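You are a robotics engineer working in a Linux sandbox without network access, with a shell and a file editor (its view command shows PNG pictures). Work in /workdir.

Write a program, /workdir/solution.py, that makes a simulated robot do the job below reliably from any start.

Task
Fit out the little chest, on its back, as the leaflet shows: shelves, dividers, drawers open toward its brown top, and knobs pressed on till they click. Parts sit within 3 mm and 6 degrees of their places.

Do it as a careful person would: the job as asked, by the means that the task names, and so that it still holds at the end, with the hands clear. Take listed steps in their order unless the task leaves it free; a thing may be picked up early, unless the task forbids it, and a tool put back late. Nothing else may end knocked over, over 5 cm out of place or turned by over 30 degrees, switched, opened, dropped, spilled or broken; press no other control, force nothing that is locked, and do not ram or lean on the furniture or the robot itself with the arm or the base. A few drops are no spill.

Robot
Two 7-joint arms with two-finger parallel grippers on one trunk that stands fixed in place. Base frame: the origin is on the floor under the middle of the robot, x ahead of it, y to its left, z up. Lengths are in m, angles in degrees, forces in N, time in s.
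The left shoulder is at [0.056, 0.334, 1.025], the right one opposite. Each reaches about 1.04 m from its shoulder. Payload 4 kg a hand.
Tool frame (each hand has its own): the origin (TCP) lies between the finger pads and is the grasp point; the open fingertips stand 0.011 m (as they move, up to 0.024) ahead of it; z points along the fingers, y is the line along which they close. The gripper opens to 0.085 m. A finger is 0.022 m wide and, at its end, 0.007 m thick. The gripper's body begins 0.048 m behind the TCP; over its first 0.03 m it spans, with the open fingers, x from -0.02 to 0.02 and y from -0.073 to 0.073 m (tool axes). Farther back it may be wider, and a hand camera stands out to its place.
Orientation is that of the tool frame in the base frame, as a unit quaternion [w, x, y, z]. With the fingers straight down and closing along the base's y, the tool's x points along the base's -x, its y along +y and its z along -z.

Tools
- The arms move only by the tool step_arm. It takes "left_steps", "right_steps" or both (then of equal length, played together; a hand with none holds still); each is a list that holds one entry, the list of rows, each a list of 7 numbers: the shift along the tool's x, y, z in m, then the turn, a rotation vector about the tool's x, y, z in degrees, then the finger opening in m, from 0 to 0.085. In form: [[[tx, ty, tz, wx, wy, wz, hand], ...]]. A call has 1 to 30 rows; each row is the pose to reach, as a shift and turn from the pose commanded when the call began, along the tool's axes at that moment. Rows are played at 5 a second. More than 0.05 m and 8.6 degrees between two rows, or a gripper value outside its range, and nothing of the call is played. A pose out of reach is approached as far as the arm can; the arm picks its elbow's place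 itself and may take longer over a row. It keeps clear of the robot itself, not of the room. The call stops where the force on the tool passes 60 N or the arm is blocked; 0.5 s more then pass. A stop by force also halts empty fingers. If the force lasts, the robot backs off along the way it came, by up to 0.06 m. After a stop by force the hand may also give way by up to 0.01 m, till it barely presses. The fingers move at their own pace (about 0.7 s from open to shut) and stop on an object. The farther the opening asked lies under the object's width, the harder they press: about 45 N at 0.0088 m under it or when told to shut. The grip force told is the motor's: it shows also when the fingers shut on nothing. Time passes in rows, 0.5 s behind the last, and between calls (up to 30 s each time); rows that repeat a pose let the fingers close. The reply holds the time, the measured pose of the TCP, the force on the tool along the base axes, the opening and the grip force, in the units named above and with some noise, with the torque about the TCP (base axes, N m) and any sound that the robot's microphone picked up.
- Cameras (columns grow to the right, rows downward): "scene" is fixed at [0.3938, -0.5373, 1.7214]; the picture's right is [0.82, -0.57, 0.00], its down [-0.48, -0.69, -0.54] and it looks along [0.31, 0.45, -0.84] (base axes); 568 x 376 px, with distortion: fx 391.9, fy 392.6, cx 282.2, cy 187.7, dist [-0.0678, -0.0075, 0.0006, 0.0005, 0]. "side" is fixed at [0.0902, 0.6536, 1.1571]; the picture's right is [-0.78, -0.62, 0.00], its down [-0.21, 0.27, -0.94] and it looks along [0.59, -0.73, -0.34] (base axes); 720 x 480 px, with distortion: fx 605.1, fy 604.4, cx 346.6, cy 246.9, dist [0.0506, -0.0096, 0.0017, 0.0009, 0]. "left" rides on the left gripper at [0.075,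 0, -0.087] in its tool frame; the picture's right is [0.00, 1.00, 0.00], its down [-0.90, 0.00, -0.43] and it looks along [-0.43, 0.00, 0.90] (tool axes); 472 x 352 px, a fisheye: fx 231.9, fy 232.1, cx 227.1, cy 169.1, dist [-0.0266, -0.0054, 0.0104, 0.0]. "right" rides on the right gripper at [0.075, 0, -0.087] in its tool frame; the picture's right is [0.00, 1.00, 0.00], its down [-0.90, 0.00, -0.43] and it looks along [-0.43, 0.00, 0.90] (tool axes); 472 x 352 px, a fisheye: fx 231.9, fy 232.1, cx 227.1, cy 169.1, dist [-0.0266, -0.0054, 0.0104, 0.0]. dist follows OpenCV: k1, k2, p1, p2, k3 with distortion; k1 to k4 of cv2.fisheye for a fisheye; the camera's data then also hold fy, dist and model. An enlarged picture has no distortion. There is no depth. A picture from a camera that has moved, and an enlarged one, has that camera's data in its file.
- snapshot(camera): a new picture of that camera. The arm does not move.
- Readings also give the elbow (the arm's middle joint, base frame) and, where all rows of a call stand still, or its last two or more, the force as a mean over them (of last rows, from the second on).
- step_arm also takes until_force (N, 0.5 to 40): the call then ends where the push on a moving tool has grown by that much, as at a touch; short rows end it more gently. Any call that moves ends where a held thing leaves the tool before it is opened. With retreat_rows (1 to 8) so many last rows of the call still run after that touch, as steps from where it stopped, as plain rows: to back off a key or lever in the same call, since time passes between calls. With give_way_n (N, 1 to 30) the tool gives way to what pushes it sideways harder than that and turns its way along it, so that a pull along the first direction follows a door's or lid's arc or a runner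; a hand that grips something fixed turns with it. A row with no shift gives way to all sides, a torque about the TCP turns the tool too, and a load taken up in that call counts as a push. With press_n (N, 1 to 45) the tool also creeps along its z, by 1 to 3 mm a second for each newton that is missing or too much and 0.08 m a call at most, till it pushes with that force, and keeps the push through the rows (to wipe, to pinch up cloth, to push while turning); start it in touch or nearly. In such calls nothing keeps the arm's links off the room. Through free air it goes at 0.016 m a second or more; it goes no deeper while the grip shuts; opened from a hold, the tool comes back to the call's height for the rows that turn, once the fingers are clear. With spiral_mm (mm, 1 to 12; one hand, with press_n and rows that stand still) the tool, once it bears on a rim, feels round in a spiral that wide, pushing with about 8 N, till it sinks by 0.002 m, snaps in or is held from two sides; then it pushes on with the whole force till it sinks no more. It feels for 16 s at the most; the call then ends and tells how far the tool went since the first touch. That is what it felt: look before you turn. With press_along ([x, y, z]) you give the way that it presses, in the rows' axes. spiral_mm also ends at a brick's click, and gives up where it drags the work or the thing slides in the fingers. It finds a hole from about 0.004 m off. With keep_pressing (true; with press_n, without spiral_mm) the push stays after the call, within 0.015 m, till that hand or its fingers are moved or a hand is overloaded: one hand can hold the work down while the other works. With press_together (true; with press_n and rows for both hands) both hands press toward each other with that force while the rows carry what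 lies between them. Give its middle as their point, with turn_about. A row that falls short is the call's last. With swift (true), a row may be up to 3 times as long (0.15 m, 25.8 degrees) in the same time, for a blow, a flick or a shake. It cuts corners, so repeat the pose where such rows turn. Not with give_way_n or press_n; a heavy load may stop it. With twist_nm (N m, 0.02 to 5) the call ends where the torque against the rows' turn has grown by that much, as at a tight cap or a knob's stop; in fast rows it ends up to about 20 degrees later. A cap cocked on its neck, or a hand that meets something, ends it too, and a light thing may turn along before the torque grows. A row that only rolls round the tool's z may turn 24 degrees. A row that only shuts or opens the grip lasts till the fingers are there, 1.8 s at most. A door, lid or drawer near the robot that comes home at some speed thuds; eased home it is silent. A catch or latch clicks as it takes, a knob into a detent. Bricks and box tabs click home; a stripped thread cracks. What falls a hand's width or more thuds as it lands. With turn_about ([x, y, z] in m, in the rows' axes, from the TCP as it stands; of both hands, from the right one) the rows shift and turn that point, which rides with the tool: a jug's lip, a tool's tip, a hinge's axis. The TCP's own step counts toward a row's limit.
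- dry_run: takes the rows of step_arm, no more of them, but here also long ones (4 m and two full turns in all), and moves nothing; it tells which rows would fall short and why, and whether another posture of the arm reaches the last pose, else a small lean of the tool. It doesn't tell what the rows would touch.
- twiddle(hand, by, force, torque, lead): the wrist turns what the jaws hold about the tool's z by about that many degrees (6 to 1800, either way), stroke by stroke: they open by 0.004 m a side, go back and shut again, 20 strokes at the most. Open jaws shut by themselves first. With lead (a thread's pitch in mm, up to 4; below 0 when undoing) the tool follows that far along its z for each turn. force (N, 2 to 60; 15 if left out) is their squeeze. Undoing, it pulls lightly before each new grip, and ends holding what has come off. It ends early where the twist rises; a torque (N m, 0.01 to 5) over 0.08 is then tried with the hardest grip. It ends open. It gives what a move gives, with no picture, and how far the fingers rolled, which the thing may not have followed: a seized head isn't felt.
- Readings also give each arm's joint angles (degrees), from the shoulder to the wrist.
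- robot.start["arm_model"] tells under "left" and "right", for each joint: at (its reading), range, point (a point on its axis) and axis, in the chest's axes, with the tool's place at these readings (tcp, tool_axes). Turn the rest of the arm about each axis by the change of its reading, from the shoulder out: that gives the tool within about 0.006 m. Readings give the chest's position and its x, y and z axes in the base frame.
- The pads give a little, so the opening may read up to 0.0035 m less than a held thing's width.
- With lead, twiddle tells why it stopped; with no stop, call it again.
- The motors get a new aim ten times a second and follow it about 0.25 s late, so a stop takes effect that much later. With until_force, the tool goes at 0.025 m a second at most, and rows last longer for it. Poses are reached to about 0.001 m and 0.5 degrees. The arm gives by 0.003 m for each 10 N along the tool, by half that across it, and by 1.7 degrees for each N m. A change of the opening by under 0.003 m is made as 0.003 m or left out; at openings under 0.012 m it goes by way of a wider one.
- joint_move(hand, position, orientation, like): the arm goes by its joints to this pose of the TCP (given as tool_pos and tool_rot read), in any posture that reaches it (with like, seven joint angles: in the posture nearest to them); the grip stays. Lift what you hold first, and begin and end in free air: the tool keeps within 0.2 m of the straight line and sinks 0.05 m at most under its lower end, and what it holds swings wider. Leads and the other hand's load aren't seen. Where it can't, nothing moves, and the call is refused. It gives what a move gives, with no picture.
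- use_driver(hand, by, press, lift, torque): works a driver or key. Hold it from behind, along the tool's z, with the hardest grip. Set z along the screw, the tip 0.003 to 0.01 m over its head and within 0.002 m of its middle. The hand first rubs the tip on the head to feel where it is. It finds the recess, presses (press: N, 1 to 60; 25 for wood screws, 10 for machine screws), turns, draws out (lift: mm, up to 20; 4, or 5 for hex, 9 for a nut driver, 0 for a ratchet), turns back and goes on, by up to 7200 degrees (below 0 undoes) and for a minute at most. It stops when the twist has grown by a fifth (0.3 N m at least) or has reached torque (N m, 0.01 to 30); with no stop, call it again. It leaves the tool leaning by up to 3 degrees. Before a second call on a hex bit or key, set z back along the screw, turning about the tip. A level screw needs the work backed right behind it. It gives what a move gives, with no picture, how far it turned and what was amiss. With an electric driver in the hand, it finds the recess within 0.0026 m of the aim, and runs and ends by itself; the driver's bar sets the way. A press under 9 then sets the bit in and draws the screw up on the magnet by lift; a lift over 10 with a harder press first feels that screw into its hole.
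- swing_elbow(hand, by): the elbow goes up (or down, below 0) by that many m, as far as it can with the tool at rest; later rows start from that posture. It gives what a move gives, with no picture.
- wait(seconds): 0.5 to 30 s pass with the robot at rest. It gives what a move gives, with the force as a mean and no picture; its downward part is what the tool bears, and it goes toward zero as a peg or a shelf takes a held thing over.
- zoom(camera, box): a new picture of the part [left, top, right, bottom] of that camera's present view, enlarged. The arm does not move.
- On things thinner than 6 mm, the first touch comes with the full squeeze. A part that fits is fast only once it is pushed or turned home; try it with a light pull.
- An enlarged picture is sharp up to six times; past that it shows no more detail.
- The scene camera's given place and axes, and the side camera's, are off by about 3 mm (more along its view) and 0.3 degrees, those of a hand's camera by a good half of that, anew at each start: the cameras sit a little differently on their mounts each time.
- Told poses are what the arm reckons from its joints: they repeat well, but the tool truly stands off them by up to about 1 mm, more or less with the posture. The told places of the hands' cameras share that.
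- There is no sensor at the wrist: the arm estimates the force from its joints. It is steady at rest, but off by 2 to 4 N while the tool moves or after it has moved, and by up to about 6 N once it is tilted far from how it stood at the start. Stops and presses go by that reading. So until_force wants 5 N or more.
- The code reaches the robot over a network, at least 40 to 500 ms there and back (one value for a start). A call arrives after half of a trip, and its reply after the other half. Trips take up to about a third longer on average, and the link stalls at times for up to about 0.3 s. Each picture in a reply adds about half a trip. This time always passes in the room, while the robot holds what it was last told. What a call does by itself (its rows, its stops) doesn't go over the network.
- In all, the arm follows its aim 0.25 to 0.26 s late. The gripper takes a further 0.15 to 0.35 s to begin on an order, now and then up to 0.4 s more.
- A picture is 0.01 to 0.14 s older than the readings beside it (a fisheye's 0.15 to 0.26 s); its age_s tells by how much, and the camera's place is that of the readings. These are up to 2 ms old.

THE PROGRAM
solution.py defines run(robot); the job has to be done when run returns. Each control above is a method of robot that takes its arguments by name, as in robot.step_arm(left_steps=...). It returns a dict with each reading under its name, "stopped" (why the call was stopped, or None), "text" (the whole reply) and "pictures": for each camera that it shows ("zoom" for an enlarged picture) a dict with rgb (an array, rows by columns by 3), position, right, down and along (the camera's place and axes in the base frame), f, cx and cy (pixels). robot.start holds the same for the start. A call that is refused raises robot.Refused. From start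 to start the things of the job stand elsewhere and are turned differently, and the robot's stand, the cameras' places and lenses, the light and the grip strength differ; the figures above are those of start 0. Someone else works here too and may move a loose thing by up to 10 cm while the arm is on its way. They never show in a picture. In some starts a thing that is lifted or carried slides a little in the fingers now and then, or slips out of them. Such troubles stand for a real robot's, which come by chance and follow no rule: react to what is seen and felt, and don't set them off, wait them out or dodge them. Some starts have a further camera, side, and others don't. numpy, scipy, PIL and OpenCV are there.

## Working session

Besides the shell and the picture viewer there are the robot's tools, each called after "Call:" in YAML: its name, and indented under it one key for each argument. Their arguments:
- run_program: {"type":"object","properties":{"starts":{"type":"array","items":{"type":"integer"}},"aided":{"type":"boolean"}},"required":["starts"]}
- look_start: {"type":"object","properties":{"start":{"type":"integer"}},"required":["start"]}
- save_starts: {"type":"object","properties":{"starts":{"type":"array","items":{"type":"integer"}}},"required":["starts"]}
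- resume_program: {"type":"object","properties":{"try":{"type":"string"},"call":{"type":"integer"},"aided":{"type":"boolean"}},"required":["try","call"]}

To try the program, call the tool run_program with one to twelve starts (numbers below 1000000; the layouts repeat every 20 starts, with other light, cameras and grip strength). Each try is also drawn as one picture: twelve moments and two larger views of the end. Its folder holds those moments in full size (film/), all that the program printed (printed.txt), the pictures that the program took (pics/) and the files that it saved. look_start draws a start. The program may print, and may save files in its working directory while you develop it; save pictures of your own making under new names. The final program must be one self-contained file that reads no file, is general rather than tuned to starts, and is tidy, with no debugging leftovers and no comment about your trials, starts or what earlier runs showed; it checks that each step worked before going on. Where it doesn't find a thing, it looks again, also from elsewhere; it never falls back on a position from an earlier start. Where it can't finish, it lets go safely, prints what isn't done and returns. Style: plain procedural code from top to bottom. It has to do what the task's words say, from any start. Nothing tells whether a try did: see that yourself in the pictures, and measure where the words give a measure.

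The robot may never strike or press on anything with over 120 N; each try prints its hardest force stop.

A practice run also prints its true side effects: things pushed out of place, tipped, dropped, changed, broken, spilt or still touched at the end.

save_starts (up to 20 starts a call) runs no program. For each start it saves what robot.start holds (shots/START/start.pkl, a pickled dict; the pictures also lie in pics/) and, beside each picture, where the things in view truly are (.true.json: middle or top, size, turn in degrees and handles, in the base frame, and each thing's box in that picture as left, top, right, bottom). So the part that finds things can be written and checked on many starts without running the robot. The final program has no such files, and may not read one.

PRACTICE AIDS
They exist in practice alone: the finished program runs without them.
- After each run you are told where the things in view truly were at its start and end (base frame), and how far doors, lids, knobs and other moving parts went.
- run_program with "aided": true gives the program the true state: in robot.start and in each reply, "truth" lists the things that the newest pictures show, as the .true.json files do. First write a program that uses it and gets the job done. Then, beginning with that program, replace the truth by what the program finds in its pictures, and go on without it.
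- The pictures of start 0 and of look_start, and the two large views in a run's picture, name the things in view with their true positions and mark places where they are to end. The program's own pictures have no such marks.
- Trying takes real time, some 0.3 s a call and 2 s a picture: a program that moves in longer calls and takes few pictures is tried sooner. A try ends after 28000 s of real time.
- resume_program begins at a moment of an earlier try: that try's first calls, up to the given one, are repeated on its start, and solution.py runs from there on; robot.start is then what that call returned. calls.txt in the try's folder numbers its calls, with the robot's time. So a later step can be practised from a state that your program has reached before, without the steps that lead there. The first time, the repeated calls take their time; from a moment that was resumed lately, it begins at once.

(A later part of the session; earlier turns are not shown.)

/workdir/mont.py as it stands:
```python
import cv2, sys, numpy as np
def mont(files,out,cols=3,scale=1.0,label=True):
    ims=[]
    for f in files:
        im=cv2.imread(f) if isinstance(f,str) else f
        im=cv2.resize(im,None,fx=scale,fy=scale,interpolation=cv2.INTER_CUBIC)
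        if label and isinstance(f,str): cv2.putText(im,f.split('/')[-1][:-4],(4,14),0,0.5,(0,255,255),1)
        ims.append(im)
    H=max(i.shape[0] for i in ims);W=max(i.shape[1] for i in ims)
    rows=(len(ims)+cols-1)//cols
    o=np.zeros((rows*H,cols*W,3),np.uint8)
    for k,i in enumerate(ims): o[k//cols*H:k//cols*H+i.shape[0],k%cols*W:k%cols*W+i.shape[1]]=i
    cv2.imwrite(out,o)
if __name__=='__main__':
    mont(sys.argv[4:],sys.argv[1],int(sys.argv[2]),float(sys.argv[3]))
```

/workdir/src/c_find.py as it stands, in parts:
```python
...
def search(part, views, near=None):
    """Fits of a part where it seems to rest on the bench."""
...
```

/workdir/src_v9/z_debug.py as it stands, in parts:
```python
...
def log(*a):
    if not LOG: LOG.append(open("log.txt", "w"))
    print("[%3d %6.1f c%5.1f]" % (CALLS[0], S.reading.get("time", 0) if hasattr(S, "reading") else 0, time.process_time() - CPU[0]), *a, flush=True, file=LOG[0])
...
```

View /workdir/start0/pics/000_scene.png

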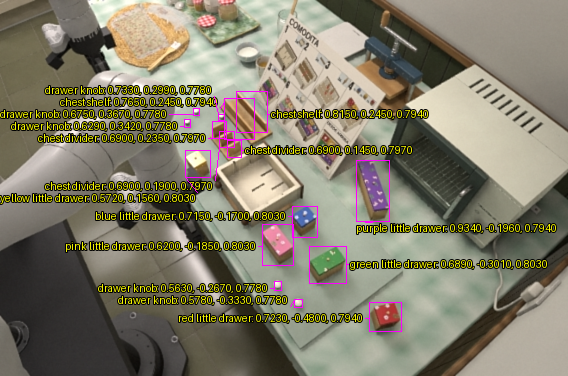

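```bash
cd /workdir && ls; ls tries 2>/dev/null | tail -30; cat dev.py; cat lg.py; cat build.sh
```

```text
__pycache__
base0.py
base1.py
build.sh
dev.py
exp_joint.py
fitchest.py
huestat.py
kset.py
ktest.py
kview.py
lg.py
mont.py
ov.py
pics
plantest.py
room.py
runs
shots
sol_v8.py
solution.py
src
src_v8
src_v9
start0
t1.py
t2.py
t3.py
t4.py
tint.py
tint2.py
truth.py
v
vt.py
import sys, glob, pickle, json, time
import numpy as np, cv2
from types import SimpleNamespace
from truth import truth
from room import cen
from mont import mont
def lib(files=None):
    files=files or sorted(f for f in glob.glob('/workdir/src/[a-y]_*.py'))
    g={}
    import types
    m=types.ModuleType('sol')
    for f in files: exec(compile(open(f).read(),f,'exec'),m.__dict__)
    exec(compile(open('/workdir/src/z_debug.py').read(),'z_debug','exec'),m.__dict__)
    return m
def load_run(m,run):
    d=pickle.load(open(f'/workdir/runs/{run}/views.pkl','rb'))
    files=sorted(glob.glob(f'/workdir/runs/{run}/pics/*zoom.png'),key=lambda f:int(f.split('/')[-1].split('_')[0]))
    V=[]
    for v,f in zip(d['views'],files):
        v=SimpleNamespace(**v); v.rgb=cv2.imread(f)[:,:,::-1].copy(); v.maps={}; v.fix=np.eye(4); v.file=f; V.append(v)
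    S=m.S; S.mount=d['mount']; S.shoulder=d['shoulder']
    S.mount_error={h:np.eye(4) for h in m.HANDS}; S.arm_error={h:np.zeros(3) for h in m.HANDS}
    S.gain={h:np.ones(3) for h in m.HANDS}
    S.load={h:None for h in m.HANDS}; S.parts=[]; S.racks=[]; S.chest=S.bench=None
    return V,d
def draw(m,v,items,scale=2,blockers=[]):
    im=cv2.resize(v.rgb[:,:,::-1],None,fx=scale,fy=scale,interpolation=cv2.INTER_CUBIC)
    for looks,pose in items:
        f=m.edges_seen(looks,pose,v,0.0006,blockers)
        for p,o,w,px in zip(f.pixels,f.offset,f.weight,f.pixel):
            good=w*np.exp(-(o/np.hypot(.0005,px))**2)>0.4
            c=((p+.5)*scale-.5)*16
            cv2.circle(im,(int(c[0]),int(c[1])),14,(255,255,0) if good else (0,0,255),-1,cv2.LINE_AA,4)
    return im
def calib(m,V,s,idx=(2,4,6,8)):
    S=m.S; S.chest_looks=m.chest_shape(); S.chest=m.frame(cen(s)+[0,0,.8305])
    sup=m.calibrate([V[i] for i in idx]); S.bench=m.level(S.chest); return sup
def restore(m,run):
    V,d=load_run(m,run); S=m.S
    S.mount_error,S.arm_error,S.chest,S.bench=d['mount_error'],d['arm_error'],d['chest'],d['bench']
    S.chest_looks=m.chest_shape(); S.seats=m.leaflet(); S.parts=[m.new_part(x.name) for x in S.seats]
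    m.LOG.append(sys.stdout)
    for i in (3,7): m.balance(V[i])
    return V
def at_view(m,v):
    S=m.S; S.racks=list(v.racks)
    for p,(n,pose,placed,handled) in zip(S.parts,v.parts):
        p.pose,p.placed,p.handled=pose,placed,handled
        if p.kind=='board': p.looks=m.board_shape(p.half,sunk=0 if handled else m.RACK)
    S.load={h:l and SimpleNamespace(part=S.parts[l[0]],hold=l[1],width=l[2]) for h,l in v.load.items()}
    S.reading={'time':0}
    for h in m.HANDS:
        q=m.Rotation.from_matrix(v.tools[h][:3,:3]).as_quat()
        S.reading.update({h+'_tool_pos':v.tools[h][:3,3]-S.arm_error[h],h+'_tool_rot':[q[3],*q[:3]],h+'_grip_width':v.widths[h]})
    S.aim={h:v.tools[h] for h in m.HANDS}
def show(run,idx,cols=3,scale=1.3,out='v/a.png'):
    files=sorted(glob.glob(f'/workdir/runs/{run}/pics/*zoom.png'),key=lambda f:int(f.split('/')[-1].split('_')[0]))
    ims=[]
    for i in idx:
        im=cv2.resize(cv2.imread(files[i]),None,fx=scale,fy=scale,interpolation=cv2.INTER_CUBIC); cv2.putText(im,str(i),(5,20),0,.7,(0,0,255),2); ims.append(im)
    mont(ims,out,cols)
if __name__=='__main__':
    show(sys.argv[1],list(map(int,sys.argv[2:])))
import sys,re
# short digest of a run's log
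for run in sys.argv[1:]:
    L=open(f'/workdir/runs/{run}/log.txt').read().split('\n'); out=[]; pecks=0; cur=''
    for l in L:
        m=re.match(r'\[ *(\d+) +([\d.]+) c *([\d.]+)\] (.*)',l)
        if not m: continue
        n,t,c,s=m.groups(); w=s.split()
        if w[0]=='.':
            e=re.search(r"\[(['\"].*['\"])\]$",s)
            if e and 'swing' not in s:
                x=e.group(1)
                if x=="'heard: snap'": cur+=' snap'
                elif 'heard' in x or 'left the' in x or 'reach' in x or 'block' in x or 'until_force' not in s: cur+=f' <{n}:{x[:70]}>'
                else: cur+=' s'
            continue
        if w[0]=='stock':
            if w[2]=='None': cur+=f' no-{w[1]}'
        elif w[0]=='inspect': cur+=' i' if w[2]!='None' else f' i-None@{n}'
        elif w[0]=='JOB': cur+=f' {w[1][:3]}@{n}:'+(w[2][0]+w[5]+'t'+w[7]+('>>' if w[8]=='STAGE' else '') if len(w)>4 else w[2])
        elif w[0]=='take':
            if float(w[3])<.6: cur+=f' take{w[3]}'
        elif w[0]=='hold':
            v=[abs(float(x)) for x in re.findall(r'-?\d+\.\d+',s)]
            if v[0]<.6 or max(v[1:4])>2.6 or max(v[4:])>1.5: cur+=f' hold@{n}'+s[s.index('backing')+7:]
        elif w[0]=='chest':
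            if len(w)>3 and w[2]=='backing' and float(w[3])<.55: cur+=f' chest{w[1][0]}{w[3]}'
        elif w[0]=='host':
            if float(w[3])<.6: cur+=f' host{w[3]}'
        elif w[0]=='peck': cur+='.' if cur.endswith('.') else ' .'
        elif w[0]=='inside': cur+=' in'
        elif w[0]=='seated?':
            v=[float(x) for x in re.findall(r'-?\d+\.\d*',s)]
            if abs(v[2])>1.3 or max(map(abs,v[3:]))>2: cur+=f' seat@{n}'+s[s.index('('):]
        elif w[0]=='best':
            v=[float(x) for x in re.findall(r'\d+\.\d*',s)]
            if max(v)<.6: cur+=f' best@{n}:{max(v)}'
        elif w[0]=='DONE': out.append(cur); cur=''
        elif w[0]=='lean':
            if abs(float(w[1]))>.8 or float(w[3])<.55: cur+=f' lean{w[1]}/{w[3]}'
        else: cur+=f' {s[:70]}@{n}'
    out.append(cur)
    plain=re.compile(r'^ i \w+@\d+:[lr]w\d+t\d+,\d+ \.( in( \.)?| snap)( s)*$')
    print('==',run,'done',len(out)-1,'t',t,'cpu',c)
    for o in out:
        if o and not plain.match(o): print('  ',o[:int(__import__('os').environ.get('W',420))])
#!/bin/bash
cd /workdir
if [ "$1" = final ]; then cat src/[a-y]_*.py | grep -v '#DBG$' > solution.py; else cat src/[a-z]_*.py > solution.py; fi
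python3 -m py_compile solution.py && wc -l solution.py
```

```bash
cd /workdir && grep -h -B2 -A4 "left the tool" runs/*/log.txt | cut -c1-260 | head -40; echo; python3 - <<'E'
import glob,re,collections
W=collections.defaultdict(list)
for f in glob.glob('runs/00[89]*/log.txt')+glob.glob('runs/010*/log.txt'):
    L=open(f).read().split('\n')
    for i,l in enumerate(L):
        m=re.search(r'JOB (\w+) \w+ cost [\d.]+ w(\d+)',l)
        if m: cur=m.groups()
        if '] take ' in l:
            ws=[re.search(r' w([\d.-]+) q',x) for x in L[i+1:i+5]]
            if ws[2]: W[cur].append(float(ws[2].group(1)))
for k,v in sorted(W.items()): print(k,len(v),min(v),max(v))
E
```

```text
[210  362.9 c 68.4]    . r n4 [ 0.664 -0.123  0.853] err [-0.8  0.5 -0.2] 0.1 F [1.3, -2.3, 0.3] M [0.42, 0.25, -0.08] w48.7 q [-41, 58, 28, 68, 57] ey-0.34   
[211  365.1 c 68.4]    . r n0 [ 0.664 -0.122  0.852] err [-0.1  0.5 -0.2] 0.1 F [0.5, -1.9, -0.2] M [0.6, 0.29, -0.14] w48.7 q [-2, 59, -7, 65, 77] ey-0.25  {'swing': 1} ['right hand out of reach, approached as far as the arm can: row 1']
[212  367.3 c 68.5]    . r n17 [ 0.671 -0.062  0.929] err [ -5.5 -55.4  10.3] 44.2 F [1.0, 1.2, -0.4] M [-0.05, 0.24, -0.22] w26.3 q [11, 48, -11, 75, 26] ey-0.19   ['stopped in row 8 (right hand): the held thing left the tool; the commanded pose is now the me
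[212  367.3 c 68.5] LOST blue [671.1 -61.7 790.7] [0. 0. 0.]
[213  368.8 c 68.7]    . r n3 [ 0.64  -0.046  0.952] err [ 0.  -0.5 -0.4] 0.4 F [0.8, -2.4, -1.0] M [0.52, 0.2, -0.02] w85.1 q [10, 60, -11, 67, 26] ey-0.19   
[214  368.8 c 68.7]    . view 78 right f436
[214  368.8 c 68.7]    chest right backing 0.88 (0.03 -0.10 0.28 | -0.01 0.00 -0.04)
--
[296  517.1 c 80.3]    . r n1 [ 0.508 -0.209  0.838] err [-0.1  0.1  0.1] 0.3 F [2.2, -0.9, -0.6] M [0.1, 0.37, -0.2] w41.7 q [-4, 99, 3, 45, 33] ey-0.28 T  
[297  518.6 c 80.3]    . r n4 [ 0.509 -0.209  0.854] err [-0.   0.5  0.1] 0.3 F [1.0, 0.4, -0.8] M [0.03, 0.16, -0.23] w41.7 q [-4, 98, 3, 47, 33] ey-0.29   
[298  521.3 c 80.4]    . r n11 [0.63  0.007 0.919] err [0.7 0.4 0.1] 0.1 F [2.1, -1.3, -0.1] M [0.33, 0.29, -0.22] w28.3 q [-12, 39, 10, 84, 55] ey-0.18   ['stopped in row 11 (right hand): the held thing left the tool; the commanded pose is now the measured on
[298  521.3 c 80.4] LOST pink [630.    7.7 790.7] [0. 0. 0.]
[299  523.1 c 80.6]    . r n5 [ 0.616 -0.045  0.953] err [-0.  -0.3  0.1] 0.1 F [-0.5, -0.6, 0.8] M [0.06, -0.15, -0.04] w85.1 q [-14, 61, 2, 69, 47] ey-0.26   
[300  523.1 c 80.6]    . view 104 right f496
[300  523.1 c 80.6]    chest right backing 0.82 (0.50 -0.16 0.05 | -0.01 0.00 -0.02)
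--
[286  505.4 c 70.9]    . r n1 [ 0.678 -0.249  0.843] err [-0.4  0.4  0.4] 0.4 F [0.2, -0.5, 0.8] M [-0.01, 0.1, -0.09] w41.6 q [0, 61, 0, 66, -6] ey-0.29 T  
[287  506.9 c 71.0]    . r n4 [ 0.679 -0.249  0.859] err [-0.   0.3  0.3] 0.4 F [0.6, 0.5, -0.9] M [-0.16, 0.19, -0.36] w41.6 q [0, 60, 0, 68, -6] ey-0.29   
[288  508.2 c 71.0]    . r n2 [ 0.679 -0.249  0.934] err [0.1 0.1 0.7] 0.3 F [-1.2, 0.9, 0.4] M [-0.28, -0.13, -0.1] w0.0 q [0, 52, 0, 78, -6] ey-0.29   ['stopped in row 2 (right hand): the held thing left the tool; the commanded pose is now the measured one']
[288  508.2 c 71.0] LOST blue [ 678.9 -248.9  795.3] [0. 0. 0.]
[289  510.3 c 71.2]    . r n1 [ 0.679 -0.249  0.935] err [0.1 0.1 0.2] 0.0 F [-0.9, 0.8, 0.3] M [-0.29, -0.09, -0.09] w85.3 q [0, 52, 0, 78, -6] ey-0.29   
[290  512.5 c 71.2]    . r n0 [ 0.58  -0.132  0.958] err [-0.1 -0.2  0.8] 0.3 F [0.0, 0.2, 0.9] M [-0.19, 0.01, -0.17] w85.3 q [0, 82, -1, 56, 11] ey-0.26  {'joint': 1} 
[291  513.5 c 71.2]    . r n2 [ 0.58  -0.132  0.957] err [-0.2  0.1 -0.4] 0.2 F [0.1, 0.0, 1.0] M [-0.12, 0.0, -0.18] w85.3 q [0, 82, -1, 56, 11] ey-0.26   

('blue', '42') 13 41.5 85.3
('blue', '48') 5 48.7 49.0
('divider', '6') 33 5.9 6.5
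('green', '42') 11 41.5 42.1
('green', '76') 1 76.8 76.8
('knob', '18') 49 0.0 18.1
('pink', '42') 10 41.5 41.7
('purple', '42') 9 41.6 42.2
('red', '42') 5 41.5 42.0
('red', '48') 8 48.7 49.0
('shelf', '6') 30 5.9 6.8
('yellow', '42') 8 41.5 41.7
('yellow', '48') 3 48.7 49.0
```

```bash
cd /workdir && W=900 python3 lg.py 008_start32 010_start23; python3 dev.py 008_start32 126 127 128 129 130 131
```

```text
== 008_start32 done 15 t 924.5 cpu 115.9
    no-yellow i she@23:lw6t0,0 . in
    lean9.2/1.0 i yel@173:lw42t8,8 . in
    i kno@287:rw18t9,8>> i-None@303 i i-None@307 kno@307:False i kno@309:rw18t7,8 . snap
    i kno@344:lw18t2,8 take0.47 hold@353 0.46 (0.61 0.16 -11.86 | 0.00 -14.49 -0.01) . best@361:0.37 i-None@363 i-None@365 kno@365:False i kno@367:lw18t2,0 take0.06 i kno@371:lw18t1,0 . snap
    i-None@388 i i kno@392:lw18t8,8 . snap
    i kno@417:rw18t55,35>> i-None@427 i i-None@432 kno@432:False i-None@442 i i-None@447 kno@447:False i-None@457 i i-None@461 kno@461:False i-None@471 i i-None@475 kno@475:False i-None@485 i i-None@489 kno@489:False i-None@499 i i-None@504 kno@504:False i-None@514 i i-None@518 kno@518:False
== 010_start23 done 17 t 1048.4 cpu 111.8
    i div@88:lw6t1,0 hold@101 0.75 (1.01 -0.63 -2.89 | -0.03 0.42 0.11) . in .
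    lean9.2/1.0 i yel@220:lw42t8,8 . in
    i i i blu@259:rw42t0,0 take0.07 i i i blu@273:False i i blu@279:rw42t0,0 <288:'stopped in row 2 (right hand): the held thing left the tool; the comm> LOST blue [ 678.9 -248.9  795.3] [0. 0. 0.]@288 i-None@295 i i blu@301:rw42t0,0>> take0.43 i blu@309:rw42t0,0>> i blu@329:rw42t65,25 take0.33 i blu@337:rw42t65,25 take0.51 REFUSED it found no way there; nothing moved@346 chestr0.24 hold@351 0.43 (3.90 -0.98 -2.79 | 0.08 -22.93 -0.03) . chestr0.08 hold@359 0.57 (7.66 1.27 1.67 | 0.48 -12.61 -0.32) . chestr0.52 in chestr0.00 best@368:0.57
    i gre@375:rw42t0,0 hold@388 0.78 (0.39 -0.87 -6.27 | -0.10 -0.42 -0.05) . in
    lean3.9/1.0 i pin@415:rw42t8,8 . in
    i kno@467:rw18t8,8 ..... <486:'heard: snap', "stopped in row 10 (right hand): the force on the tool >
    i kno@519:lw18t0,0 ......... snap
    i kno@596:lw18t8,8 .. snap
```

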